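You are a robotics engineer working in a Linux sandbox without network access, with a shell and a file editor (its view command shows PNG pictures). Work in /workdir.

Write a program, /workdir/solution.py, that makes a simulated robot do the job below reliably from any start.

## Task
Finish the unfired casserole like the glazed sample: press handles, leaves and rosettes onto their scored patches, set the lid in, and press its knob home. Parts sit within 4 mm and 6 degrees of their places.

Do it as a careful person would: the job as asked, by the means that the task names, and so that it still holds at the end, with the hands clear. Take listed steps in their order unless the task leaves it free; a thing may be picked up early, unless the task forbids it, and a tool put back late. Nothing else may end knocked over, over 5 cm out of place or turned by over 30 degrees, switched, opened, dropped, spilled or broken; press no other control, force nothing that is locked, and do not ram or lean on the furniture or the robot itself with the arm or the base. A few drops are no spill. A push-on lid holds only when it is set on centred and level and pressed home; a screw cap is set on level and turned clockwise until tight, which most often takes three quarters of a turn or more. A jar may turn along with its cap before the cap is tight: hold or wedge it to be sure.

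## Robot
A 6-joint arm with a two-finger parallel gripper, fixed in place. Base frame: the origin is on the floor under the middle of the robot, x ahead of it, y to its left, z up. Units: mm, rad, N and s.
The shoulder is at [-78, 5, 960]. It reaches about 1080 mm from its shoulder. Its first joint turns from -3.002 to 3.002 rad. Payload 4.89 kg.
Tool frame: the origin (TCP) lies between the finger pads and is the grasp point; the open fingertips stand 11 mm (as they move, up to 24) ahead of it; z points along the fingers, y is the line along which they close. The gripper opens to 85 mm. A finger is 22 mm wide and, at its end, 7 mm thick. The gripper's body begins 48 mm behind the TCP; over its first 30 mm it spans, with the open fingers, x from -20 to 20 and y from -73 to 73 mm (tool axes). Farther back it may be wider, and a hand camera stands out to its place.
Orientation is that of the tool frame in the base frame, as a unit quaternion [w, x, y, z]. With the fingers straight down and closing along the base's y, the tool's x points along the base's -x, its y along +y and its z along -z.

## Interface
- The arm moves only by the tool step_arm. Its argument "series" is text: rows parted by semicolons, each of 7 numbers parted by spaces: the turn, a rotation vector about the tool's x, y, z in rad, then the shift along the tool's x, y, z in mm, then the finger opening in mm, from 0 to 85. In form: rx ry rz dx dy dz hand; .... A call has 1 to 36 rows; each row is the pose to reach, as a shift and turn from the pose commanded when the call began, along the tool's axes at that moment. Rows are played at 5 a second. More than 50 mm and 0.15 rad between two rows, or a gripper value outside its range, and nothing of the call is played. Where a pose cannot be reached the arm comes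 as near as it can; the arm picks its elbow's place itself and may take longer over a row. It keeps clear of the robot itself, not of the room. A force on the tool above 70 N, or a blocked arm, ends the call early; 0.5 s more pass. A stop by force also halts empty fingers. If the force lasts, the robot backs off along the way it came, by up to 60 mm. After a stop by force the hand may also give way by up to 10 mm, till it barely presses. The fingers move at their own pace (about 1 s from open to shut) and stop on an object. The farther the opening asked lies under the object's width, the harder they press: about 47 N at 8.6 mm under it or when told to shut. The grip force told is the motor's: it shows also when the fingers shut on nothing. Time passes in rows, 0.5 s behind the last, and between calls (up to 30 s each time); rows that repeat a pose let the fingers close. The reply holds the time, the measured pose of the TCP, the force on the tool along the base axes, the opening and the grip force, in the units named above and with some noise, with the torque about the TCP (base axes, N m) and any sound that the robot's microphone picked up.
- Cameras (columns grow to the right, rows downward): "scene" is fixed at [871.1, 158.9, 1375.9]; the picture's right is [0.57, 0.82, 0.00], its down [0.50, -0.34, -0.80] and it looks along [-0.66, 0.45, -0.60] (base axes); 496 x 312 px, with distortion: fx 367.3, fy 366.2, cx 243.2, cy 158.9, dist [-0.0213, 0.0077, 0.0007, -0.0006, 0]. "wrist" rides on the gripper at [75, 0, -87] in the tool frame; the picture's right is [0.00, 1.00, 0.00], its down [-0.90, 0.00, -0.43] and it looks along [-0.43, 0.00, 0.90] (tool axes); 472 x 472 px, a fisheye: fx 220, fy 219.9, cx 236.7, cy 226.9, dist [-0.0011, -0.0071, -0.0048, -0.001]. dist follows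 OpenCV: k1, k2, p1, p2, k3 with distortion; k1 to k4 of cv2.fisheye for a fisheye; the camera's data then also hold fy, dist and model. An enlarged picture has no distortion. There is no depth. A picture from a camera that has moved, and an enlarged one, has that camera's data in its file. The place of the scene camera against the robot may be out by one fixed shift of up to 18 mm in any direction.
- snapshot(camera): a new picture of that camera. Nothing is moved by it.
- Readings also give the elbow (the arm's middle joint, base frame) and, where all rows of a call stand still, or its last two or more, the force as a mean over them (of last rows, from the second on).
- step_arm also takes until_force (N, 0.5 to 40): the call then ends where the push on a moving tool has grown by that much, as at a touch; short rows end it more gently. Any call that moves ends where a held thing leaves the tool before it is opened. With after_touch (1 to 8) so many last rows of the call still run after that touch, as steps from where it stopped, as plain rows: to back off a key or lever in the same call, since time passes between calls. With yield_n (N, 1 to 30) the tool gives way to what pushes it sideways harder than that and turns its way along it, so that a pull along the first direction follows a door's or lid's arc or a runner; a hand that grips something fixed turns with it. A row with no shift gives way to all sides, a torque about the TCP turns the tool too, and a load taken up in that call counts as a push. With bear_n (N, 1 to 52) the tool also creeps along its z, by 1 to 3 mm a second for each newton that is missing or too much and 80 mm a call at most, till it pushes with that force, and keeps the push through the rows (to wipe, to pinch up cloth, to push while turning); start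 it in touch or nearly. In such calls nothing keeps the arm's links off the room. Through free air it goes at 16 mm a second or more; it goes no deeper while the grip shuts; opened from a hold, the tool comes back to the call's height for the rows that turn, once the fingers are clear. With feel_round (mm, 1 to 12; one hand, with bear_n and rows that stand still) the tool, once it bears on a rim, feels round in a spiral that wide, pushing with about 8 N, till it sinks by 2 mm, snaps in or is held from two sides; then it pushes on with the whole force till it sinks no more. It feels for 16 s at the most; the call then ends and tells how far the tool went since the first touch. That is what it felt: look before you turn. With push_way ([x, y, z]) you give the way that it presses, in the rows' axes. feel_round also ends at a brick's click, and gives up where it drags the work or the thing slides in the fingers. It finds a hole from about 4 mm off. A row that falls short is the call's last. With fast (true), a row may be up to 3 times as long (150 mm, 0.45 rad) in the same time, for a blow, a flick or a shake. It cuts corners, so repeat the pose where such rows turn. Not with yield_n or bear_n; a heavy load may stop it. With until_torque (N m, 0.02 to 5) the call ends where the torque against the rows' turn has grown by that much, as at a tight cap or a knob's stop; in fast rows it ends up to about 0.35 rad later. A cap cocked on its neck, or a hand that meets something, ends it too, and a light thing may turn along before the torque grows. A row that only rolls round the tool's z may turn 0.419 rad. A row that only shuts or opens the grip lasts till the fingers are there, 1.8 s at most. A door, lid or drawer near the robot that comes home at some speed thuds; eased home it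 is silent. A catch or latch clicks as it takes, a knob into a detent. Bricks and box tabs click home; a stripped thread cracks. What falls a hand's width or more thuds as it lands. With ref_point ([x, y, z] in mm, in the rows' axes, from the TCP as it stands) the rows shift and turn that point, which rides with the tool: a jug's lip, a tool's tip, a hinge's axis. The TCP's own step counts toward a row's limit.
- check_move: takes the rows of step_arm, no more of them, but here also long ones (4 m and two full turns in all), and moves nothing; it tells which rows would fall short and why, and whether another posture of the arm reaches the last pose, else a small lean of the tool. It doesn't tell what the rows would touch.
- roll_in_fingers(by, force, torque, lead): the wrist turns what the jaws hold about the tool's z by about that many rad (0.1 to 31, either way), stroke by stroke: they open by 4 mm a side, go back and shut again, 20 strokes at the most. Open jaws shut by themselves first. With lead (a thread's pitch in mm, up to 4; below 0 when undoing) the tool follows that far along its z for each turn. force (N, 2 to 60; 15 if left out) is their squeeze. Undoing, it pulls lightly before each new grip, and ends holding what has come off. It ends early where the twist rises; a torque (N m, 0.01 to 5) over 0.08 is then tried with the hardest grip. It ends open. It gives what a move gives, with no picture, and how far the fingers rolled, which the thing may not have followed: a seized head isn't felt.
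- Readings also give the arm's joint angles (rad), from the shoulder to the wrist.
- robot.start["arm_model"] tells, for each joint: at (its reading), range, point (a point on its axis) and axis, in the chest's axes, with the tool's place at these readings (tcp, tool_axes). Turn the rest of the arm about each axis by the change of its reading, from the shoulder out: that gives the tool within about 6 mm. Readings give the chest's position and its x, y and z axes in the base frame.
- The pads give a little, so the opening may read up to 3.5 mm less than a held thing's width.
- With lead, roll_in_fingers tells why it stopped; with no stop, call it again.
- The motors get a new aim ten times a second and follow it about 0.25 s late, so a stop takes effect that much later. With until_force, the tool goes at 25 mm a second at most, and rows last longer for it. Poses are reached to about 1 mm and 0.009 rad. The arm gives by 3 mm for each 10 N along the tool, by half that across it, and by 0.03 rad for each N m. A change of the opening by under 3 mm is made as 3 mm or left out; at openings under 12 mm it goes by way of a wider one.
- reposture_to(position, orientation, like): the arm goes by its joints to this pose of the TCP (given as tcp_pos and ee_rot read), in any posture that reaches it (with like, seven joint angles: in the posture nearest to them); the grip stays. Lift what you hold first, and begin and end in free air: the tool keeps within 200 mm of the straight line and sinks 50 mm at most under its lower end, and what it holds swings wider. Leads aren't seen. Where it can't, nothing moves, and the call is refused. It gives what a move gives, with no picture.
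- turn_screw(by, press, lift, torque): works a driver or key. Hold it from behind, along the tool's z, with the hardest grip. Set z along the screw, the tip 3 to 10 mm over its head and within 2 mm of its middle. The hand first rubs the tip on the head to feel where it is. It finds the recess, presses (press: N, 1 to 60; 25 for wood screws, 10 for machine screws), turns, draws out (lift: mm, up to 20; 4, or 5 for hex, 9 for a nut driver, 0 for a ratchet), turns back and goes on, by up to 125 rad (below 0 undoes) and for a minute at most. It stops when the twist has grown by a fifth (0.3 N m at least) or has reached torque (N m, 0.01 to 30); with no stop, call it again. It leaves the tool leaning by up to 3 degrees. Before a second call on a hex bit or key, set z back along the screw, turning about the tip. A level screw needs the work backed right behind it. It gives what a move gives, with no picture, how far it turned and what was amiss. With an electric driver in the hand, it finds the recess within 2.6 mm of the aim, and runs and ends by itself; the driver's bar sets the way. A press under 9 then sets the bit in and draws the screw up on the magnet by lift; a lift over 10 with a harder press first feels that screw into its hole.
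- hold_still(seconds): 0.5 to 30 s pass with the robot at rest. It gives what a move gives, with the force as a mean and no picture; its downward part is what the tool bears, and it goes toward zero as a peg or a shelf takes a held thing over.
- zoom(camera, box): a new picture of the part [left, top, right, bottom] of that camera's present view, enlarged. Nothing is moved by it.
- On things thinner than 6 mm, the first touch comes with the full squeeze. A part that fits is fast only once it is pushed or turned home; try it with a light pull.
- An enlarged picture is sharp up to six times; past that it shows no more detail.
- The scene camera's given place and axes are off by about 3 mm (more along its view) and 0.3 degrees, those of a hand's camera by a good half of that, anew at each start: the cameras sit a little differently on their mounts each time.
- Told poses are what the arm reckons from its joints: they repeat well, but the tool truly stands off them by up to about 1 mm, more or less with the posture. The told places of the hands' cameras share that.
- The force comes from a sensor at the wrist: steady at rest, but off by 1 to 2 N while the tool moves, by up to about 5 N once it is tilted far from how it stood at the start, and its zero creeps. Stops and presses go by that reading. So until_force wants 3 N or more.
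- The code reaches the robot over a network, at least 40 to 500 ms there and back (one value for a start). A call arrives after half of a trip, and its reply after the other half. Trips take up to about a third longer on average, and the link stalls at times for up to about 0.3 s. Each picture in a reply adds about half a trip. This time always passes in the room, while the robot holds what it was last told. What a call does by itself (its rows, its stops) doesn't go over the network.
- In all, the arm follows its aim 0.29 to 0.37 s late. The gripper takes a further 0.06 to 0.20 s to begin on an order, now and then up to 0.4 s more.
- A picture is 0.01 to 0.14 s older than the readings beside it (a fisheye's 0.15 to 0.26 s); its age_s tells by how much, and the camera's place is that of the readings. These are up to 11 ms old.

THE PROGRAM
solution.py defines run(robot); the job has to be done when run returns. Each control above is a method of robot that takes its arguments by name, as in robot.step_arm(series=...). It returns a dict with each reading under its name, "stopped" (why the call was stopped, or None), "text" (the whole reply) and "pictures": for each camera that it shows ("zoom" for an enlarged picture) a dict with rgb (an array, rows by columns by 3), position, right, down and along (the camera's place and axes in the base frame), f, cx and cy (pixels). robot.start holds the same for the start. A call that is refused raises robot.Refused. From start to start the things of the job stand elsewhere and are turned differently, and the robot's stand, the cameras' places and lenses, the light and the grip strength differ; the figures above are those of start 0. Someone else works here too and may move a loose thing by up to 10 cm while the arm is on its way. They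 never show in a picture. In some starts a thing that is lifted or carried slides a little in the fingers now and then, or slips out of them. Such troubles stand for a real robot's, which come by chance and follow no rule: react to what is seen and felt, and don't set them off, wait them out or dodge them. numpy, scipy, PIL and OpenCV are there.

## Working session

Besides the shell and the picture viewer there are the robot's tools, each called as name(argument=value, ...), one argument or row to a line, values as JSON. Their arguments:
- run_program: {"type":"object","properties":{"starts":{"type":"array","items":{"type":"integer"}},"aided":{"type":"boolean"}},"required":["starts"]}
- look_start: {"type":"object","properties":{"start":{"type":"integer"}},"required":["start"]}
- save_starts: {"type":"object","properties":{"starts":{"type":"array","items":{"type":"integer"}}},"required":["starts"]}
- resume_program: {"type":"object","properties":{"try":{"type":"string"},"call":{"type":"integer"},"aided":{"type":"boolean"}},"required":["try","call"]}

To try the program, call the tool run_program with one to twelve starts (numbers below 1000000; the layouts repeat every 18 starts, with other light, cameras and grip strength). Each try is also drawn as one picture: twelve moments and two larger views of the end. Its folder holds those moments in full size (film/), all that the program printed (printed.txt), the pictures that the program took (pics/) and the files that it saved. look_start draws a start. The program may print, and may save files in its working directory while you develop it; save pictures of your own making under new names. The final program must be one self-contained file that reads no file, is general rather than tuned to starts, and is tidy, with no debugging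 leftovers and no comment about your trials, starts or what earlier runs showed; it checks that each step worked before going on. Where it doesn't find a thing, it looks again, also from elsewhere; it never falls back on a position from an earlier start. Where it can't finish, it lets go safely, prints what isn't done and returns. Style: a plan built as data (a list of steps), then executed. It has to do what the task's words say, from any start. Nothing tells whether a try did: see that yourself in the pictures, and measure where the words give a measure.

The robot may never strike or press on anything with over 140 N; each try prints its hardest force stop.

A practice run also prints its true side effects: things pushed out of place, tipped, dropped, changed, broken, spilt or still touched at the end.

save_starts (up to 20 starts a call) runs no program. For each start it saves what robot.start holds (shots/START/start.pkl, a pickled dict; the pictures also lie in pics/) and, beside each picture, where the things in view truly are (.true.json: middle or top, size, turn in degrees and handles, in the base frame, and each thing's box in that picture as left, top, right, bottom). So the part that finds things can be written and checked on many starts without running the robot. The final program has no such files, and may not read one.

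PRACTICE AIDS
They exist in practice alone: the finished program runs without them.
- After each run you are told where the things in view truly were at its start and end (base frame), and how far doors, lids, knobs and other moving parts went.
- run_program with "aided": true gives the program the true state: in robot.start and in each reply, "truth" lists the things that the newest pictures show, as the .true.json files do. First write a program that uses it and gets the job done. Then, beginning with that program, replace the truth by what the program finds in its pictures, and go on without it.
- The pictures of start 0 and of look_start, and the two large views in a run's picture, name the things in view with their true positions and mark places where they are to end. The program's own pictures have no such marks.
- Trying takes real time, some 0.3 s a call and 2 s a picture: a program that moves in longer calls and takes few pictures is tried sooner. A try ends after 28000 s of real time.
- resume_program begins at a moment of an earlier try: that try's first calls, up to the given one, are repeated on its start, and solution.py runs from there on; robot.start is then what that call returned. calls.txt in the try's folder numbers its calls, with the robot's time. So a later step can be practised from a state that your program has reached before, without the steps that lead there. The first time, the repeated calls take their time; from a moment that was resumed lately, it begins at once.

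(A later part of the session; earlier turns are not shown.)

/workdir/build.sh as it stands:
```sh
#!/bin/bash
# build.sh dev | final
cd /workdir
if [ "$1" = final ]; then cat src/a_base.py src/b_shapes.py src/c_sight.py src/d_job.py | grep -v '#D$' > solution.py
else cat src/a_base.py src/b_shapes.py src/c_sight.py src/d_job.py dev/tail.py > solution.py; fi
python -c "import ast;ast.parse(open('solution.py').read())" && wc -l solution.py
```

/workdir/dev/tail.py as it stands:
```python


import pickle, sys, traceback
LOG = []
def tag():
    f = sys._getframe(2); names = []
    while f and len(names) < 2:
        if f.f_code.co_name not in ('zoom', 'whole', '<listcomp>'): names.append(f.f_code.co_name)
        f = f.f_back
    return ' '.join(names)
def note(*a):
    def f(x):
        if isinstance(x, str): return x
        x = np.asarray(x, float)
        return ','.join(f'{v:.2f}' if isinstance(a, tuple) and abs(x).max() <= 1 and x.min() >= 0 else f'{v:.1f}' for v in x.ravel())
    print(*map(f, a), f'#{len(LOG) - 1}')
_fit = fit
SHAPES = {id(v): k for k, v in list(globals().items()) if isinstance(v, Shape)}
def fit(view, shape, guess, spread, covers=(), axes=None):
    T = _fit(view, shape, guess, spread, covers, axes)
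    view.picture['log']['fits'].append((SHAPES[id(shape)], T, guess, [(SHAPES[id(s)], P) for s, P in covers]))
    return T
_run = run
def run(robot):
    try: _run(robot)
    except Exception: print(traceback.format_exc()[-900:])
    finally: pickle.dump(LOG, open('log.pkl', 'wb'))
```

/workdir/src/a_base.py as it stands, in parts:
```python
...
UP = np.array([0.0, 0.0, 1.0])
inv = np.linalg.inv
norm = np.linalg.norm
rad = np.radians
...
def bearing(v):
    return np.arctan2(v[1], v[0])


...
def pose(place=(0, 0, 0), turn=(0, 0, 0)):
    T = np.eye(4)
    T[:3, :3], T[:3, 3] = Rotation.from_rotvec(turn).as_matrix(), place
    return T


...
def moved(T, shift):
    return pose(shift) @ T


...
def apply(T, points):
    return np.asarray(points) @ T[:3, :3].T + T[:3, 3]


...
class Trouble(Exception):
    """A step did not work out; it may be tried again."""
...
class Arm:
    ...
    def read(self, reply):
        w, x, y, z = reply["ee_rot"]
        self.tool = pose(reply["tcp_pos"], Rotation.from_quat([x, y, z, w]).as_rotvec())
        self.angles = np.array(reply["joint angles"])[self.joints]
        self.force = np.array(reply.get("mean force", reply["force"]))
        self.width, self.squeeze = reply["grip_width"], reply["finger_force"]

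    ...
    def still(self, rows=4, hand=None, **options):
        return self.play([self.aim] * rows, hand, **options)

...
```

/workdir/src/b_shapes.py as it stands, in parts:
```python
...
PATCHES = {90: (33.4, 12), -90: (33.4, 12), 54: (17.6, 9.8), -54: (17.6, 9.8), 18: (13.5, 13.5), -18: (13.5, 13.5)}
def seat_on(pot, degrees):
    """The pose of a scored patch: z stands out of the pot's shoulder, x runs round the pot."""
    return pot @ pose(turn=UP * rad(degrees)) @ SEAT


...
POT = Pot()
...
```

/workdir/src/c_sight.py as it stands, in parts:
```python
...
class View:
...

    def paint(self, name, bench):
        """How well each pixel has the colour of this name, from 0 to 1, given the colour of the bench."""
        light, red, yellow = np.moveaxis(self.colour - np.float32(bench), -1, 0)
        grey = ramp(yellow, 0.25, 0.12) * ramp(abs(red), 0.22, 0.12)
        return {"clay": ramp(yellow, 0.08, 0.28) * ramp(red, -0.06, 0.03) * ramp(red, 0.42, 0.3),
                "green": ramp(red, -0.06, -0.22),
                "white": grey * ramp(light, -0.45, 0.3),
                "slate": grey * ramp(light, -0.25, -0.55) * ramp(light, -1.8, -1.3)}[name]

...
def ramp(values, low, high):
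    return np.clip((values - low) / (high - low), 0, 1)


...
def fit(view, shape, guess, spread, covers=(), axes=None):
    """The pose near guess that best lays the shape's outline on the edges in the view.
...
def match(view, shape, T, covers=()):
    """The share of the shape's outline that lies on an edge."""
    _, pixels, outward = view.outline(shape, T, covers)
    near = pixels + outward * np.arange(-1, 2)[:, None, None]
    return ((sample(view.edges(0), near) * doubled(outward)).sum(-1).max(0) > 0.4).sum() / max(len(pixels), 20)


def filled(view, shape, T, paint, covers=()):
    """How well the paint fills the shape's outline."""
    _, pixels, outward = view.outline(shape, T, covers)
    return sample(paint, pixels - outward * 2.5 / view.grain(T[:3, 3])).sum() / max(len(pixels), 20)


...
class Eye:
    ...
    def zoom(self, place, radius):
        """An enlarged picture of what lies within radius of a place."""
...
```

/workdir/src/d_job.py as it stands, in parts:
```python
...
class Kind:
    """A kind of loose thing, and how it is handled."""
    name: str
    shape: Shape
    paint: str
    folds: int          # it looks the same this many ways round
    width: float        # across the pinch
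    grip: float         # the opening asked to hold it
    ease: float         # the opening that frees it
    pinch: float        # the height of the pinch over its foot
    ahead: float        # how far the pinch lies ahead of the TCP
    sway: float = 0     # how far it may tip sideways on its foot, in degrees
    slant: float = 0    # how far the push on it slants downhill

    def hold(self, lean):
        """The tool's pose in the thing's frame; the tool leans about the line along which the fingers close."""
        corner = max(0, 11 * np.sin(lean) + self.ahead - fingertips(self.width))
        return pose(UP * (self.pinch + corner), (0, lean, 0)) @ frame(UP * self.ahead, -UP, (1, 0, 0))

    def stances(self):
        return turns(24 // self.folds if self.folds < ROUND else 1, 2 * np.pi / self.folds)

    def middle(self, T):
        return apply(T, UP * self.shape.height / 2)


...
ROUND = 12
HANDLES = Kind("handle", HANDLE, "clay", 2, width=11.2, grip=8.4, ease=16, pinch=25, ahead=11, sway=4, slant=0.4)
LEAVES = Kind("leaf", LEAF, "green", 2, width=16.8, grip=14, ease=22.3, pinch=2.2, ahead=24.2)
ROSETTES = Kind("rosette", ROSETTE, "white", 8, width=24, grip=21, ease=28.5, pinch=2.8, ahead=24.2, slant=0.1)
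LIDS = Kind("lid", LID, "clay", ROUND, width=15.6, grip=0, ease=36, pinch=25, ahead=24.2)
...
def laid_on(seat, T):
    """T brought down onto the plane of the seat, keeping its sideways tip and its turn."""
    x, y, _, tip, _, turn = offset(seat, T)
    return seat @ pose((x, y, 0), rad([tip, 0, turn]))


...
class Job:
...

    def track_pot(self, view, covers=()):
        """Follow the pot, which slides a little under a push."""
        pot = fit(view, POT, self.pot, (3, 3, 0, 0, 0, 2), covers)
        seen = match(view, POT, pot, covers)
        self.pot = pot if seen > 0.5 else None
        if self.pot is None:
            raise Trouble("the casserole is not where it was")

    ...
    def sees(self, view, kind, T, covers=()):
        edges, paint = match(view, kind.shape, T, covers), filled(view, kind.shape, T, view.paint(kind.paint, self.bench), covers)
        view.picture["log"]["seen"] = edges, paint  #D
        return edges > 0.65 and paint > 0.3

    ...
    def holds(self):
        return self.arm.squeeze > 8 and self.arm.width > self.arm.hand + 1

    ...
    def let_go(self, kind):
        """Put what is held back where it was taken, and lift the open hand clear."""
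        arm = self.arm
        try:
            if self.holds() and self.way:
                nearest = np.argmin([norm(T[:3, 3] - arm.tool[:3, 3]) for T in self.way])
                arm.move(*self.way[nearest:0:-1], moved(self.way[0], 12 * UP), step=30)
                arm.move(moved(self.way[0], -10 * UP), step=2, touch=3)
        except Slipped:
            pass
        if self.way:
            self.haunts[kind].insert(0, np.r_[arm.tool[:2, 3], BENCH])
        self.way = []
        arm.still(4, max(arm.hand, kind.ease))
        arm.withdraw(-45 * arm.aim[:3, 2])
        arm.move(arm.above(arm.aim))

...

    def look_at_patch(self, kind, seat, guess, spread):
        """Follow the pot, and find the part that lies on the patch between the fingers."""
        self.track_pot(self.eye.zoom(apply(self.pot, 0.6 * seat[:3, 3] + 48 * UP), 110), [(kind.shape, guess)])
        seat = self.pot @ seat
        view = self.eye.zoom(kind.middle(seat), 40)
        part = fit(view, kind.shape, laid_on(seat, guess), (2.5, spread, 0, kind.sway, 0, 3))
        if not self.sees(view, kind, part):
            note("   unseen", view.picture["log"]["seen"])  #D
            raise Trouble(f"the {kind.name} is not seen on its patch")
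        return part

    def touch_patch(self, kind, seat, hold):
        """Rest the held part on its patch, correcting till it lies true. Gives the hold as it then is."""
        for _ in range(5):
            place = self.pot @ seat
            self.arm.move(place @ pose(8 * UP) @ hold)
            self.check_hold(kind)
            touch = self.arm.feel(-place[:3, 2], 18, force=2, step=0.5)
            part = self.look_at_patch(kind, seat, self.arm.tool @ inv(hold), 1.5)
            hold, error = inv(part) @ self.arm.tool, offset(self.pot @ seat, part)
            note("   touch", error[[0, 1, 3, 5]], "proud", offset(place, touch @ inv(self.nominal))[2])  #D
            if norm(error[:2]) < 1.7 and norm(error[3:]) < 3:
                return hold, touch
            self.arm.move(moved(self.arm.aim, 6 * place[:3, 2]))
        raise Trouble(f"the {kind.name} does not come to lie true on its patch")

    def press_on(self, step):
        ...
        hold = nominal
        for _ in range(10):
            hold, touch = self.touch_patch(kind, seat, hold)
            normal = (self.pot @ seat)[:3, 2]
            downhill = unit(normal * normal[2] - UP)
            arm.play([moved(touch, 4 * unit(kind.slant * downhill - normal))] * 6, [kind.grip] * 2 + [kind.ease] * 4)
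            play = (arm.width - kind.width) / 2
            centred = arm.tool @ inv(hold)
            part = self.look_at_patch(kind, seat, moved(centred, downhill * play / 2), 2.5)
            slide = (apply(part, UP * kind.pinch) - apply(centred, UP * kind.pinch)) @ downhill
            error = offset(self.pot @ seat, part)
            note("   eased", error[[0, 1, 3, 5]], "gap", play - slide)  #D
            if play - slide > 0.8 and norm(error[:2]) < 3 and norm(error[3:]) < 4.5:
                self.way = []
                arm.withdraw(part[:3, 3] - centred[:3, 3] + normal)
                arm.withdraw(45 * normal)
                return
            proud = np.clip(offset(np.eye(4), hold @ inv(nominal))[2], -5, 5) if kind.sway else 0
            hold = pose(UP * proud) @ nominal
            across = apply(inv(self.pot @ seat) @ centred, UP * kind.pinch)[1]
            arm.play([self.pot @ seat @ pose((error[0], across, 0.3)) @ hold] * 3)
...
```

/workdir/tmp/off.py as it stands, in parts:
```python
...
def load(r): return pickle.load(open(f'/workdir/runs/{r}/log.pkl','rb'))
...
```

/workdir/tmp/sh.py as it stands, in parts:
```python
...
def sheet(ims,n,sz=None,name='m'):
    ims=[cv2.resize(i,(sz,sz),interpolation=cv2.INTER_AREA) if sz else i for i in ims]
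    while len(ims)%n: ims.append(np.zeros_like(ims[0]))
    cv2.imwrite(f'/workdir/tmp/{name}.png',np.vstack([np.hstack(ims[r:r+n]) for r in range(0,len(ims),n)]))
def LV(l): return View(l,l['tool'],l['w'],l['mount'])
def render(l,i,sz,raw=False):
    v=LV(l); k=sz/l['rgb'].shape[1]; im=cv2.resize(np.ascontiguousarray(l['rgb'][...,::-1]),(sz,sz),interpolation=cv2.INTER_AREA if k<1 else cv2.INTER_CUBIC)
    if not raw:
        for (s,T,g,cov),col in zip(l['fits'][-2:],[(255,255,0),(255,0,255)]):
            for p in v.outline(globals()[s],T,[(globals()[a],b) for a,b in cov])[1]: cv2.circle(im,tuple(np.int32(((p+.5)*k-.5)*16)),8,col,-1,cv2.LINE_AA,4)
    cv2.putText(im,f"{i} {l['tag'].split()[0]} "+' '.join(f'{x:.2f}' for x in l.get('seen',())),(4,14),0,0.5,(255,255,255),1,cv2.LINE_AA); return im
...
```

View /workdir/tmp/m.png

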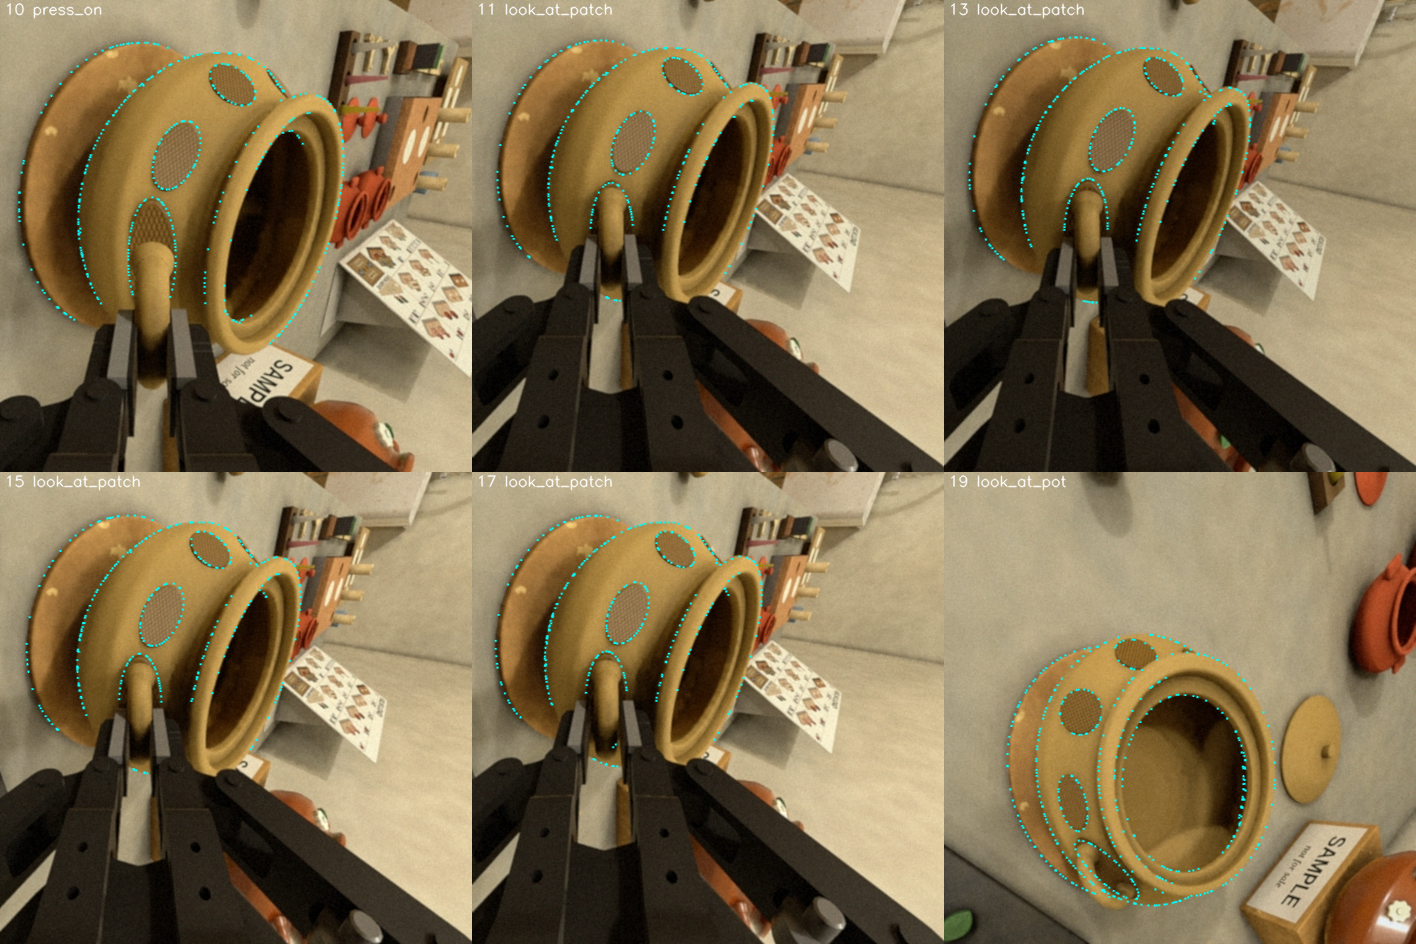

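```bash
cd /workdir && cat > tmp/q2.py <<'EOF'
exec(open('tmp/sh.py').read().split("if __name__")[0])
L=load('045_start0'); P0=pose((385.8,675.9,740),UP*rad(-135))
out=[]
for i,l in enumerate(L[:96]):
    if l['tag'].startswith('look_at_patch') and l['fits'] and l['fits'][-1][0]!='POT':
        s,T,g,cov=l['fits'][-1]; P=L[i-1]['fits'][-1][1]; v=LV(l); c=[(globals()[s],T)]
        Q=fit(v,POT,P,(1,1,0,0,0,1),c); d=min(PATCHES,key=lambda d:norm(seat_on(P,d)[:3,3]-T[:3,3])); S=seat_on(P0,d)
        print(i,s[:3],apply(inv(S),seat_on(P,d)[:3,3]),np.degrees(bearing(P[:3,0])).round(1),'->',apply(inv(S),seat_on(Q,d)[:3,3]),np.degrees(bearing(Q[:3,0])).round(1),round(match(v,POT,Q,c),2))
        l['fits']=[('POT',Q,Q,[(s,T)]),l['fits'][-1]]
        if i in (12,14,16,27,38,60): out.append(render(l,i,472))
sheet(out,3)
EOF
python tmp/q2.py
```

```text
12 HAN [-0.1 -0.4  0.4] -134.9 -> [ 0.3 -0.4  0.4] -134.7 0.82
14 HAN [-1.6 -0.5  0.6] -136.0 -> [ 0.2 -0.5  0.5] -134.8 0.78
16 HAN [-1.9 -0.5  0.5] -136.0 -> [ 0.1 -0.7  0.7] -134.8 0.79
18 HAN [-1.8 -0.8  0.9] -136.0 -> [ 0.2 -0.9  0.9] -134.9 0.82
27 HAN [-0.6  0.3 -0.3] -135.5 -> [-1.   0.4 -0.4] -135.5 0.89
29 HAN [-0.4  0.1 -0.1] -135.5 -> [-0.9  0.1 -0.1] -135.5 0.84
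38 LEA [ 0.  -0.2  0.2] -134.9 -> [-0.2 -0.4  0.4] -135.0 0.73
40 LEA [ 0.5  0.1 -0.1] -135.0 -> [ 0.5 -0.1  0.1] -134.9 0.71
49 LEA [-0.1 -0.   0. ] -135.0 -> [-0.5 -0.3  0.3] -135.3 0.68
51 LEA [-1.   0.3 -0.4] -135.4 -> [-1.  0. -0.] -135.4 0.63
60 ROS [-0.4  0.1 -0.1] -135.2 -> [-0.5 -0.2  0.2] -135.0 0.79
62 ROS [-0.2  2.  -2.1] -135.1 -> [-0.3  1.7 -1.8] -135.2 0.78
64 ROS [-0.4  1.7 -1.8] -135.3 -> [-0.4  1.3 -1.3] -135.3 0.77
66 ROS [-0.7  1.3 -1.3] -135.3 -> [-0.7  0.9 -0.9] -134.7 0.7
68 ROS [-0.2  3.5 -3.7] -135.4 -> [ 0.2  3.2 -3.3] -135.1 0.86
70 ROS [ 0.1  3.3 -3.4] -135.1 -> [-0.   3.  -3.1] -135.1 0.84
72 ROS [ 0.1  3.2 -3.3] -135.0 -> [-0.3  3.  -3.1] -134.7 0.76
74 ROS [-0.4  5.  -5.1] -135.5 -> [-0.2  4.6 -4.7] -135.2 0.69
81 ROS [-0.2  4.8 -5. ] -135.3 -> [-0.3  4.6 -4.8] -135.3 0.79
83 ROS [-0.3  5.8 -6. ] -135.3 -> [-0.6  5.5 -5.7] -135.4 0.78
95 ROS [-6.8  4.9 -5.1] -136.2 -> [-5.5  4.6 -4.8] -135.4 0.71
```

View /workdir/tmp/m.png

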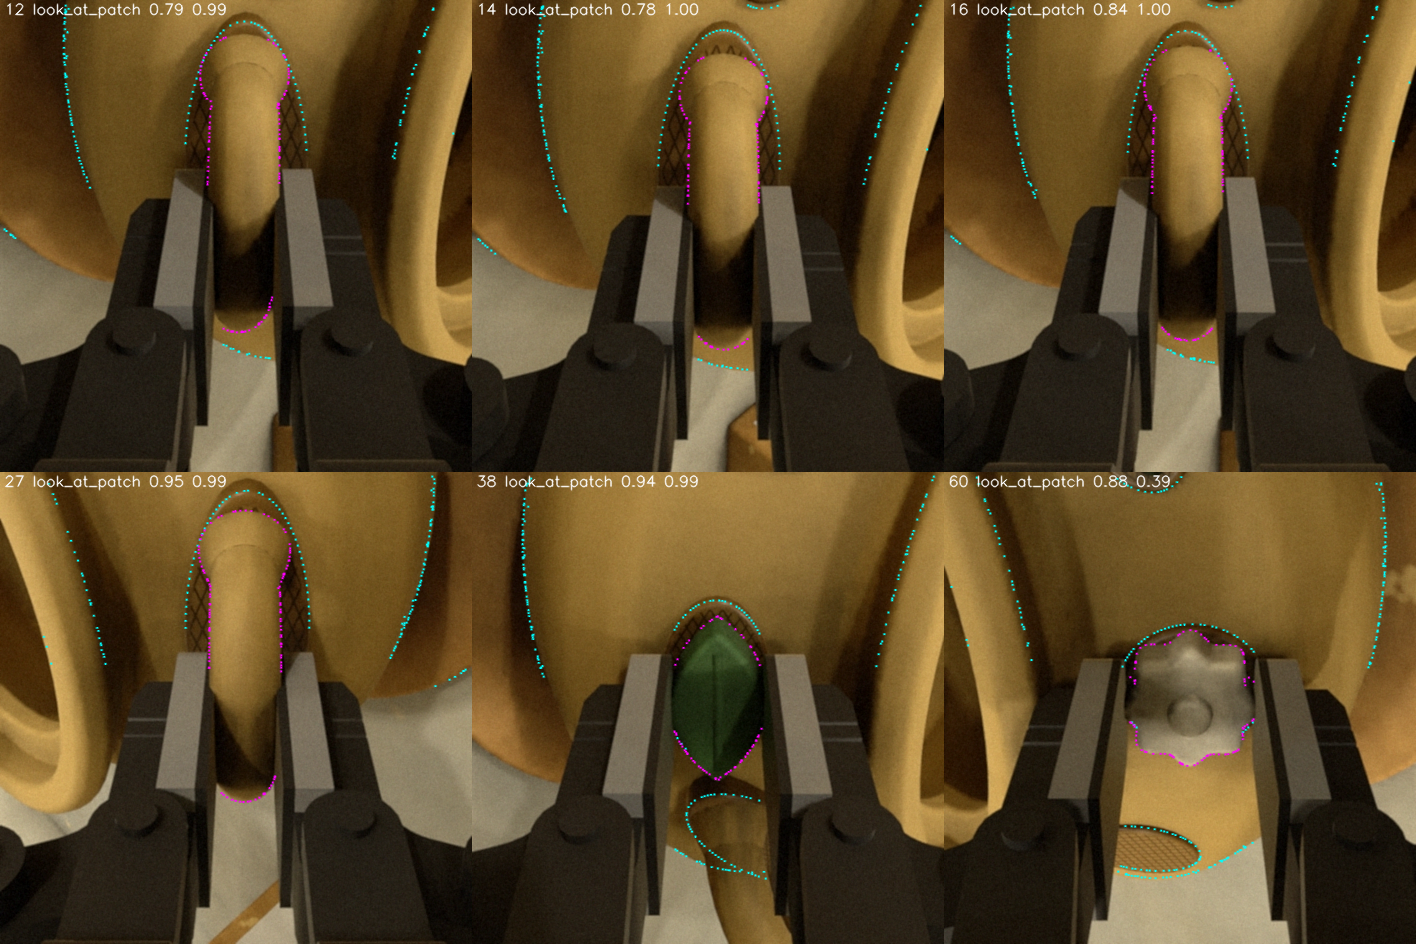

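```bash
cd /workdir && python - <<'EOF'
p='src/c_sight.py'; s=open(p).read()
s=s.replace('''    def paint(self, name, bench):
        """How well each pixel has the colour of this name, from 0 to 1, given the colour of the bench."""''','''    def paint(self, name, bench, shaded=False):
        """How well each pixel has the colour of this name, from 0 to 1, given the colour of the bench."""''')
s=s.replace('''"white": grey * ramp(light, -0.45, 0.3),''','''"white": grey if shaded else grey * ramp(light, -0.45, 0.3),''')
open(p,'w').write(s)
p='src/d_job.py'; s=open(p).read()
s=s.replace('''        edges, paint = match(view, kind.shape, T, covers), filled(view, kind.shape, T, view.paint(kind.paint, self.bench), covers)
''','''        edges = match(view, kind.shape, T, covers)
        paint = filled(view, kind.shape, T, view.paint(kind.paint, self.bench, shaded=True), covers)
''')
s=s.replace('''    def track_pot(self, view, covers=()):
        """Follow the pot, which slides a little under a push."""
        pot = fit(view, POT, self.pot, (3, 3, 0, 0, 0, 2), covers)
''','''    def track_pot(self, view, covers=()):
        """Follow the pot, which slides a little under a push."""
        pot = fit(view, POT, self.pot, (3, 3, 0, 0, 0, 1.5), covers)
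''')
old=s[s.index("    def look_at_patch"):s.index("    def touch_patch")]
new='''    def look_at_patch(self, kind, seat, guess, spread):
        """Follow the pot, and find the part that lies on the patch between the fingers. None if it isn't seen."""
        self.track_pot(self.eye.zoom(apply(self.pot, 0.6 * seat[:3, 3] + 48 * UP), 110), [(kind.shape, guess)])
        view = self.eye.zoom(kind.middle(self.pot @ seat), 40)
        part = fit(view, kind.shape, laid_on(self.pot @ seat, guess), spread)
        self.pot = fit(view, POT, self.pot, (1, 1, 0, 0, 0, 1), [(kind.shape, part)])
        return part if self.sees(view, kind, part) else None

'''
s=s.replace(old,new)
s=s.replace('''            part = self.look_at_patch(kind, seat, self.arm.tool @ inv(hold), 1.5)
''','''            part = self.look_at_patch(kind, seat, self.arm.tool @ inv(hold), (2.5, 1.5, 0, kind.sway, 0, kind.swivel))
            if part is None:
                raise Trouble(f"the {kind.name} sits askew in the fingers")
''')
s=s.replace('''            part = self.look_at_patch(kind, seat, moved(centred, downhill * play / 2), 2.5)
''','''            part = self.look_at_patch(kind, seat, moved(centred, downhill * play / 2), (2.5, 2.5, 0, kind.sway, 0, 2 * kind.swivel))
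            if part is None:
                note("   unseen")  #D
                part = moved(centred, downhill * play)
''')
s=s.replace("if play - slide > 0.8 and norm(error[:2]) < 3 and norm(error[3:]) < 4.5:","if play - slide > 0.8 and norm(error[:2]) < 2.7 and norm(error[3:]) < 4:")
s=s.replace('''    slant: float = 0 ''','''    swivel: float = 0   # how far it may turn between the pads, in degrees
    slant: float = 0 ''')
s=s.replace("ahead=11, sway=4, slant=0.4)","ahead=11, sway=4, swivel=0.7, slant=0.4)").replace("pinch=2.2, ahead=24.2)","pinch=2.2, ahead=24.2, swivel=2)").replace("ahead=24.2, slant=0.1)","ahead=24.2, swivel=3, slant=0.1)")
s=s.replace('''        try:
            if self.holds() and self.way:
''','''        try:
            if self.way:
                arm.still(6, kind.grip)
            if self.way and self.holds():
''')
open(p,'w').write(s)
EOF
./build.sh dev
```

```text
1022 solution.py
```

run_program(
  starts=[0,1,2],
)

```text
start 0: the program ran to its end; ended at 425 s after 222 calls; force stops 0; side effects: none; picture: runs/046_start0/film.png
truly, at the start (base frame, mm): loop handle middle [552.0, 565.0, 780.0], turned 46.0 degrees; loop handle middle [609.0, 509.0, 780.0], turned 46.0 degrees; clay leaf middle [496.0, 508.0, 769.0], turned -44.0 degrees; clay leaf middle [553.0, 452.0, 769.0], turned -44.0 degrees; clay rosette middle [440.0, 451.0, 769.0], turned -44.0 degrees; clay rosette middle [497.0, 395.0, 769.0], turned -44.0 degrees; knobless lid middle [312.0, 963.0, 757.0], turned -47.0 degrees; clay knob middle [166.0, 647.0, 754.0], turned -64.0 degrees
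truly, at the end (base frame, mm): loop handle middle [455.0, 609.0, 844.0], turned 45.0 degrees; loop handle middle [316.0, 748.0, 843.0], turned 45.0 degrees; clay leaf middle [400.0, 589.0, 836.0], turned -171.0 degrees; clay leaf middle [297.0, 692.0, 836.0], turned 81.0 degrees; clay rosette middle [345.0, 598.0, 836.0], turned 63.0 degrees; clay rosette middle [305.0, 637.0, 836.0], turned 27.0 degrees; knobless lid middle [386.0, 678.0, 873.0], turned -62.0 degrees; clay knob middle [386.0, 678.0, 893.0], turned -79.0 degrees; unfired casserole middle [386.0, 678.0, 803.0], turned -45.0 degrees; slate slab middle [525.0, 480.0, 752.0], turned -44.0 degrees; glazed sample middle [527.0, 986.0, 929.0], turned -45.0 degrees
truly, parts that move: brown carton left top flap turns from 90 (shut) to 0 (open) degrees: 0 at the start, 0 to 0 on the way, 0 at the end; brown carton left wall turns from 90 (shut) to 0 (open) degrees: 2 at the start, 2 to 2 on the way, 2 at the end; brown carton front top flap turns from 90 (shut) to 0 (open) degrees: 0 at the start, 0 to 0 on the way, 0 at the end; brown carton front bottom flap turns from 90 (shut) to 0 (open) degrees: 0 at the start, 0 to 0 on the way, 0 at the end
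survey 0.97,0.29,0.85,0.52 #1
pot 385.8,675.8 -134.9 mount -0.5,-1.1,2.3 0.93,0.90,0.95 #5
handle at 552.8,565.6,765.0 lean 0.00 11.2 20.9 #9
   touch 2.1,-0.2,-0.3,-0.2 proud 0.12 #12
   touch 0.4,-0.4,-0.5,-0.0 proud -0.8 #14
   eased 0.5,-0.2,-0.0,-0.6 gap 3.3 #16
   check 0.6,-0.2,-1.9,0.7 0.72,1.00 #18
handle at 610.1,509.9,765.0 lean 10.0 11.2 24.5 #22
   touch 0.4,-0.8,-0.3,-0.2 proud 0.46 #25
   eased 0.5,-0.8,-0.3,-0.3 gap 3.3 #27
   check 0.2,-1.7,-2.3,-1.2 0.80,1.00 #29
leaf at 495.9,508.4,765.0 lean 0.00 16.7 16.6 #33
   touch -0.2,-0.5,-0.3,-0.2 proud -0.2 #36
   eased -0.2,-0.5,-0.2,-0.3 gap 3.4 #38
   check -0.2,0.7,0.0,-0.9 0.97,1.00 #40
leaf at 554.0,451.6,765.0 lean 0.00 16.7 17.8 #44
   touch 0.2,0.4,0.0,-0.1 proud 0.92 #47
   eased 0.5,0.3,0.0,-0.1 gap 2.9 #49
   check 0.7,-0.1,0.0,0.6 0.98,1.00 #51
rosette at 440.8,451.3,765.0 lean 0.00 24.0 17.3 #55
   touch -0.5,-0.2,-0.1,-0.0 proud 0.40 #58
   eased -0.7,-0.2,-0.2,-0.3 gap 4.0 #60
   check -0.5,-0.6,-0.0,-0.3 0.85,0.83 #62
rosette at 498.2,395.2,765.0 lean 0.00 24.0 18.3 #66
   touch -0.6,0.1,-0.3,0.2 proud 0.74 #69
   eased -0.7,0.1,-0.3,0.1 gap 3.9 #71
   check 0.1,-0.1,-0.0,0.6 0.91,1.00 #73
lid at 312.2,963.5,740.0 lean 25.0 16.1 46.6 #77
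   in hand 0.8,-0.0,-0.5,-0.0,-0.5 #78
   touch -1.0,0.2,0.9 #79
   check 0.19,0.62,0.00,0.00 0.92,0.99 #81
knob at 166.8,647.9,740.0 lean 0.00 37.6 46.3 #85
   in hand -0.1,0.1,-0.2,0.2,-0.4 #86
   lid 1.4,-0.1 386.3,677.3 #87
   touch 0.0,-0.3,1.1 #87
   snap -1.6,-7.8,23.0 #87
   check -0.3,0.0,0.0,0.0 0.67,1.00 #89
The casserole is finished.

start 1: the program ran to its end; ended at 464 s after 218 calls; force stops 0; side effects: none; picture: runs/046_start1/film.png
truly, at the start (base frame, mm): loop handle middle [456.0, 619.0, 780.0], turned 45.0 degrees; loop handle middle [513.0, 562.0, 780.0], turned 45.0 degrees; clay leaf middle [400.0, 562.0, 769.0], turned -45.0 degrees; clay leaf middle [456.0, 506.0, 769.0], turned -45.0 degrees; clay rosette middle [343.0, 506.0, 769.0], turned -45.0 degrees; clay rosette middle [400.0, 449.0, 769.0], turned -45.0 degrees; knobless lid middle [158.0, 972.0, 757.0], turned 125.0 degrees; clay knob middle [91.0, 802.0, 754.0], turned 90.0 degrees; white witness cone middle [-73.0, 874.0, 774.0], turned -45.0 degrees; pink witness cone middle [-48.0, 900.0, 774.0], turned -45.0 degrees; dark cone rack middle [-49.0, 898.0, 748.0], turned 45.0 degrees; three-point stilt middle [-150.0, 946.0, 746.0], turned -45.0 degrees
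truly, at the end (base frame, mm): loop handle middle [350.0, 644.0, 844.0], turned 45.0 degrees; loop handle middle [211.0, 783.0, 843.0], turned 45.0 degrees; clay leaf middle [295.0, 625.0, 837.0], turned -171.0 degrees; clay leaf middle [191.0, 728.0, 836.0], turned -99.0 degrees; clay rosette middle [239.0, 633.0, 836.0], turned 63.0 degrees; clay rosette middle [200.0, 673.0, 836.0], turned 28.0 degrees; knobless lid middle [280.0, 712.0, 873.0], turned 110.0 degrees; clay knob middle [280.0, 712.0, 893.0], turned 74.0 degrees; unfired casserole middle [281.0, 714.0, 803.0], turned -45.0 degrees; slate slab middle [428.0, 534.0, 752.0], turned -45.0 degrees; glazed sample middle [421.0, 1022.0, 929.0], turned -45.0 degrees
truly, parts that move: brown carton left top flap turns from 90 (shut) to 0 (open) degrees: 0 at the start, 0 to 0 on the way, 0 at the end; brown carton left wall turns from 90 (shut) to 0 (open) degrees: 2 at the start, 2 to 2 on the way, 2 at the end; brown carton front top flap turns from 90 (shut) to 0 (open) degrees: 0 at the start, 0 to 0 on the way, 0 at the end; brown carton left bottom flap turns from 90 (shut) to 0 (open) degrees: 0 at the start, 0 to 0 on the way, 0 at the end; brown carton front bottom flap turns from 90 (shut) to 0 (open) degrees: 0 at the start, 0 to 0 on the way, 0 at the end
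survey 0.95,0.24,0.71,0.43 #1
pot 279.5,710.8 -135.0 mount -3.7,-1.9,3.5 0.96,0.90,0.95 #5
handle at 455.8,619.3,765.0 lean 0.00 11.2 19.7 #9
   touch 2.9,-0.3,-0.0,-0.5 proud 0.54 #12
   touch 0.8,-0.4,-0.1,-0.1 proud 0.39 #14
   eased 0.9,-0.2,0.2,-0.5 gap 3.1 #16
   check 0.4,-0.0,-2.2,0.6 0.73,1.00 #18
handle at 512.0,561.8,765.0 lean 15.0 11.2 20.1 #22
   touch 1.5,-0.5,-0.1,1.1 proud 0.66 #25
   eased 1.6,-0.3,-0.0,0.6 gap 4.0 #27
   check 0.6,-0.8,-2.6,-0.9 0.78,1.00 #29
leaf at 398.8,562.0,765.0 lean 0.00 16.8 19.3 #33
   touch -1.3,-0.9,-0.0,0.2 proud 0.42 #36
   eased -0.6,-0.9,-0.2,-0.4 gap 2.5 #38
   check 0.8,0.9,0.0,-0.2 0.99,1.00 #40
leaf at 455.4,505.3,765.0 lean 0.00 16.8 19.7 #44
   touch -0.3,-0.9,0.0,-0.2 proud -0.5 #47
   eased -0.1,-0.8,0.0,0.4 gap 2.8 #49
   check -0.3,-0.6,0.0,1.1 0.98,1.00 #51
rosette at 342.9,506.1,765.0 lean 0.00 24.1 16.5 #55
   touch -0.3,-0.5,0.0,0.1 proud -0.5 #58
   eased -0.3,-0.5,0.0,0.0 gap 4.1 #60
   check -0.2,-0.0,-0.0,0.1 0.88,0.83 #62
rosette at 399.3,449.6,765.0 lean 0.00 24.1 16.4 #66
   touch 0.0,-0.6,-0.1,0.8 proud -0.1 #69
   eased -0.0,-0.5,-0.1,0.5 gap 3.7 #71
   check 0.3,-0.2,-0.0,0.5 0.86,0.99 #73
lid at 157.5,972.7,740.0 lean 20.0 15.5 43.0 #77
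   in hand 0.2,-0.7,-0.7,-0.1,-0.4 #78
   touch 0.36,0.34,0.47 #79
   check 0.98,0.23,0.00,0.00 0.96,1.00 #81
knob at 90.4,803.2,740.0 lean 0.00 37.6 42.7 #85
   in hand 0.6,0.6,0.0,4.6,1.1 #86
   lid 1.2,-0.2 280.1,712.6 #87
   touch 0.0,-0.0,2.5 #87
   snap -4.0,-2.2,26.9 #87
   check 0.9,0.1,0.0,-0.0 0.78,1.00 #89
The casserole is finished.

start 2: the program ran to its end; ended at 410 s after 214 calls; force stops 0; side effects: none; picture: runs/046_start2/film.png
truly, at the start (base frame, mm): loop handle middle [603.0, 555.0, 780.0], turned 45.0 degrees; loop handle middle [659.0, 499.0, 780.0], turned 45.0 degrees; clay leaf middle [546.0, 499.0, 769.0], turned -45.0 degrees; clay leaf middle [603.0, 442.0, 769.0], turned -45.0 degrees; clay rosette middle [490.0, 442.0, 769.0], turned -45.0 degrees; clay rosette middle [546.0, 386.0, 769.0], turned -45.0 degrees; knobless lid middle [229.0, 756.0, 757.0], turned -74.0 degrees; clay knob middle [130.0, 658.0, 754.0], turned 113.0 degrees; unfired casserole middle [385.0, 605.0, 803.0], turned -45.0 degrees; slate slab middle [575.0, 470.0, 752.0], turned -45.0 degrees
truly, at the end (base frame, mm): loop handle middle [456.0, 538.0, 844.0], turned 45.0 degrees; loop handle middle [317.0, 676.0, 844.0], turned 45.0 degrees; clay leaf middle [298.0, 621.0, 836.0], turned -99.0 degrees; clay leaf middle [402.0, 519.0, 837.0], turned 9.0 degrees; clay rosette middle [307.0, 566.0, 836.0], turned 28.0 degrees; clay rosette middle [346.0, 527.0, 836.0], turned -117.0 degrees; knobless lid middle [387.0, 606.0, 873.0], turned -89.0 degrees; clay knob middle [387.0, 606.0, 893.0], turned 99.0 degrees; unfired casserole middle [387.0, 607.0, 803.0], turned -45.0 degrees; slate slab middle [575.0, 470.0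, 752.0], turned -45.0 degrees; glazed sample middle [527.0, 916.0, 929.0], turned -45.0 degrees
truly, parts that move: brown carton left top flap turns from 90 (shut) to 0 (open) degrees: 0 at the start, 0 to 0 on the way, 0 at the end; brown carton left wall turns from 90 (shut) to 0 (open) degrees: 2 at the start, 2 to 2 on the way, 2 at the end; brown carton front top flap turns from 90 (shut) to 0 (open) degrees: 0 at the start, 0 to 0 on the way, 0 at the end; brown carton left bottom flap turns from 90 (shut) to 0 (open) degrees: 0 at the start, 0 to 0 on the way, 0 at the end
survey 1.00,0.43,0.72,0.46 #1
pot 385.7,604.5 -135.1 mount -2.4,-0.2,3.1 0.93,0.88,0.96 #5
handle at 602.1,555.4,765.0 lean 0.00 10.7 25.3 #9
   touch 1.6,-0.2,-0.1,-0.2 proud -0.1 #12
   eased 1.4,-0.2,0.1,-0.2 gap 3.7 #14
   check -0.7,-0.4,-2.8,0.5 0.75,1.00 #16
handle at 659.0,499.2,765.0 lean 0.00 11.1 24.8 #20
   touch 1.3,0.1,0.3,-0.3 proud -0.0 #23
   eased 1.5,0.0,0.1,-0.1 gap 2.9 #25
   check 1.4,-0.4,-2.4,-1.2 0.76,1.00 #27
leaf at 603.1,442.6,765.0 lean 0.00 16.6 19.1 #31
   touch -0.5,-0.9,-0.2,0.4 proud 0.29 #34
   eased -1.1,-0.8,-0.2,0.5 gap 2.7 #36
   check 0.6,1.5,0.0,-0.1 0.97,1.00 #38
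leaf at 546.1,498.5,765.0 lean 0.00 16.6 17.2 #42
   touch 0.2,-0.1,0.1,0.2 proud 0.42 #45
   eased 0.1,-0.1,0.0,-0.1 gap 2.3 #47
   check 1.0,-0.2,-0.0,0.6 0.98,1.00 #49
rosette at 546.1,385.5,765.0 lean 0.00 24.1 17.8 #53
   touch 0.2,-0.3,-0.1,0.3 proud -0.2 #56
   eased 0.3,-0.2,-0.1,0.4 gap 4.0 #58
   check -0.8,0.3,0.0,-0.2 0.87,0.80 #60
rosette at 489.4,442.3,765.0 lean 0.00 24.1 18.5 #64
   touch 0.1,-0.3,0.0,0.8 proud -0.2 #67
   eased 0.0,-0.2,0.0,0.6 gap 4.2 #69
   check 0.3,-0.3,0.0,0.9 0.83,0.99 #71
lid at 228.6,755.4,740.0 lean 0.00 15.9 51.2 #75
   in hand 0.3,-0.4,-0.7,-0.0,0.1 #76
   touch -0.6,-0.1,0.5 #77
   check 0.4,0.2,0.0,-0.0 0.92,0.99 #79
knob at 129.7,657.9,740.0 lean 0.00 37.7 51.0 #83
   in hand -0.0,-0.1,0.1,2.0,1.0 #84
   lid 0.9,-0.6 386.8,606.8 #85
   touch -0.2,0.1,1.7 #85
   snap -4.9,-8.0,32.1 #85
   check 0.9,-0.0,0.0,-0.0 0.76,1.00 #87
The casserole is finished.
```

View /workdir/runs/046_start1/film.png

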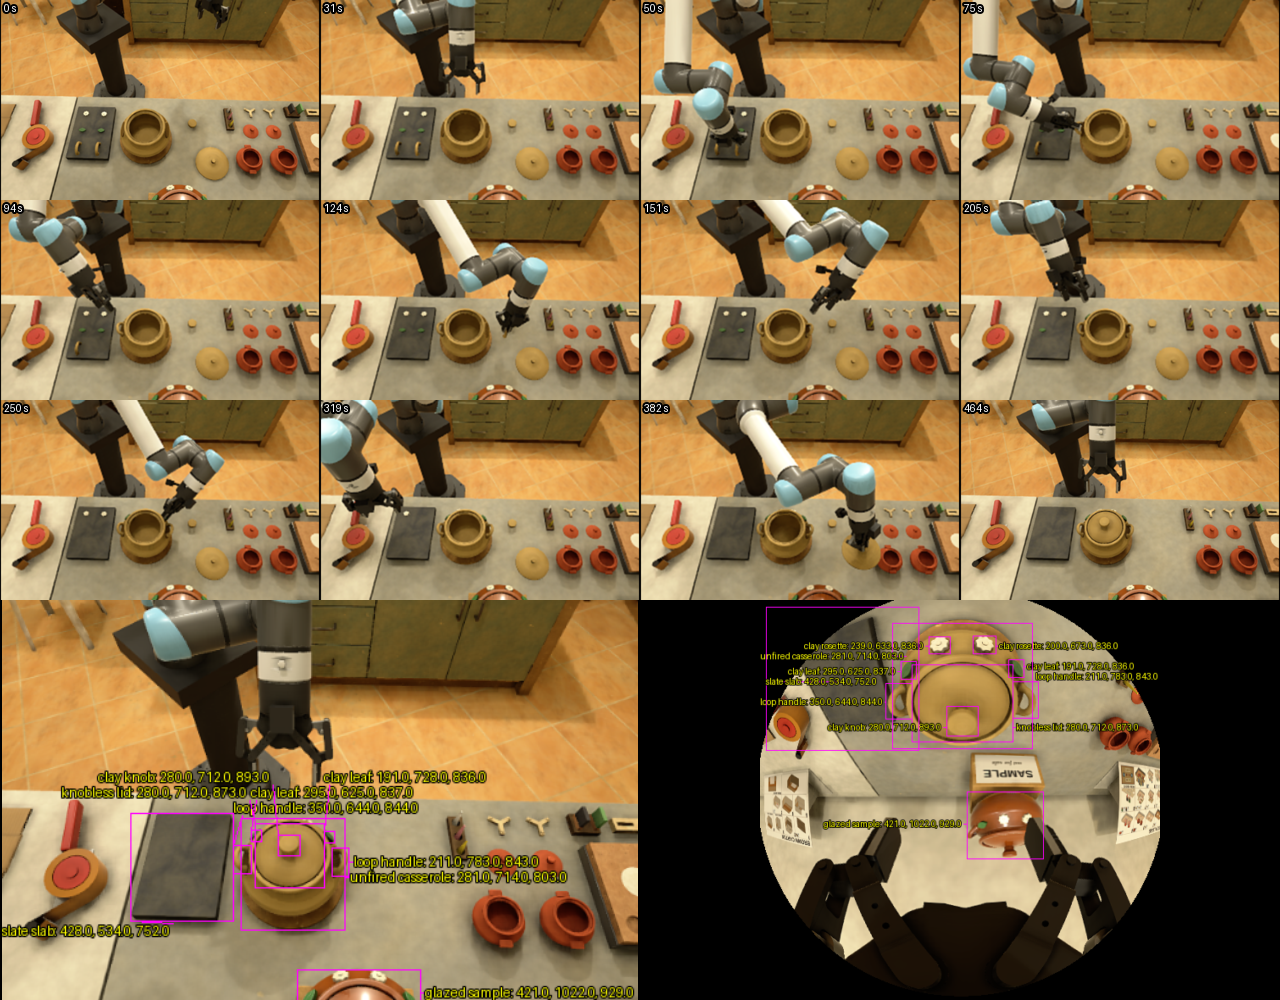

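```bash
cd /workdir && ls runs/046_start1 runs/046_start1/film; ls runs/046_start1/pics | head -5; du -sh runs; df -h . | tail -1
```

```text
runs/046_start1:
calls.txt
film
film.png
log.pkl
pics
printed.txt
solution.py

runs/046_start1/film:
00_0s.png
01_31s.png
02_50s.png
03_75s.png
04_94s.png
05_124s.png
06_151s.png
07_205s.png
08_250s.png
09_319s.png
10_382s.png
11_464s.png
000_scene.json
000_scene.png
000_wrist.json
000_wrist.png
003_wrist.json
1.9G	runs
/dev/vda        252G  3.4G   78G   5% /
```

```bash
cd /workdir && python - <<'EOF'
p='dev/tail.py'; s=open(p).read()
s=s.replace("    print(*map(f, a), f'#{len(LOG) - 1}')","    NOTES.append(' '.join(map(f, a)) + f' #{len(LOG) - 1} c{CALLS[0]}')")
s=s.replace("LOG = []\n","LOG = []; NOTES = []; CALLS = [0]\n_print = print\ndef print(*a):\n    note(*a); _print(NOTES[-1])\n")
s=s.replace("""    try: _run(robot)
""","""    class Counted:
        def __getattr__(self, k):
            v = getattr(robot, k)
            if k in ('start', 'Refused'): return v
            def call(**kw):
                CALLS[0] += 1; r = v(**kw)
                heard = [l for l in r['text'].split('\\n') if 'heard' in l]
                if heard: note('     ', *heard)
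                return r
            return call
    try: _run(Counted())
""")
s=s.replace("    finally: pickle.dump(LOG, open('log.pkl', 'wb'))","    finally: pickle.dump(LOG, open('log.pkl', 'wb')); open('notes.txt', 'w').write('\\n'.join(NOTES) + '\\n')")
open(p,'w').write(s)
EOF
./build.sh dev
```

```text
1035 solution.py
```

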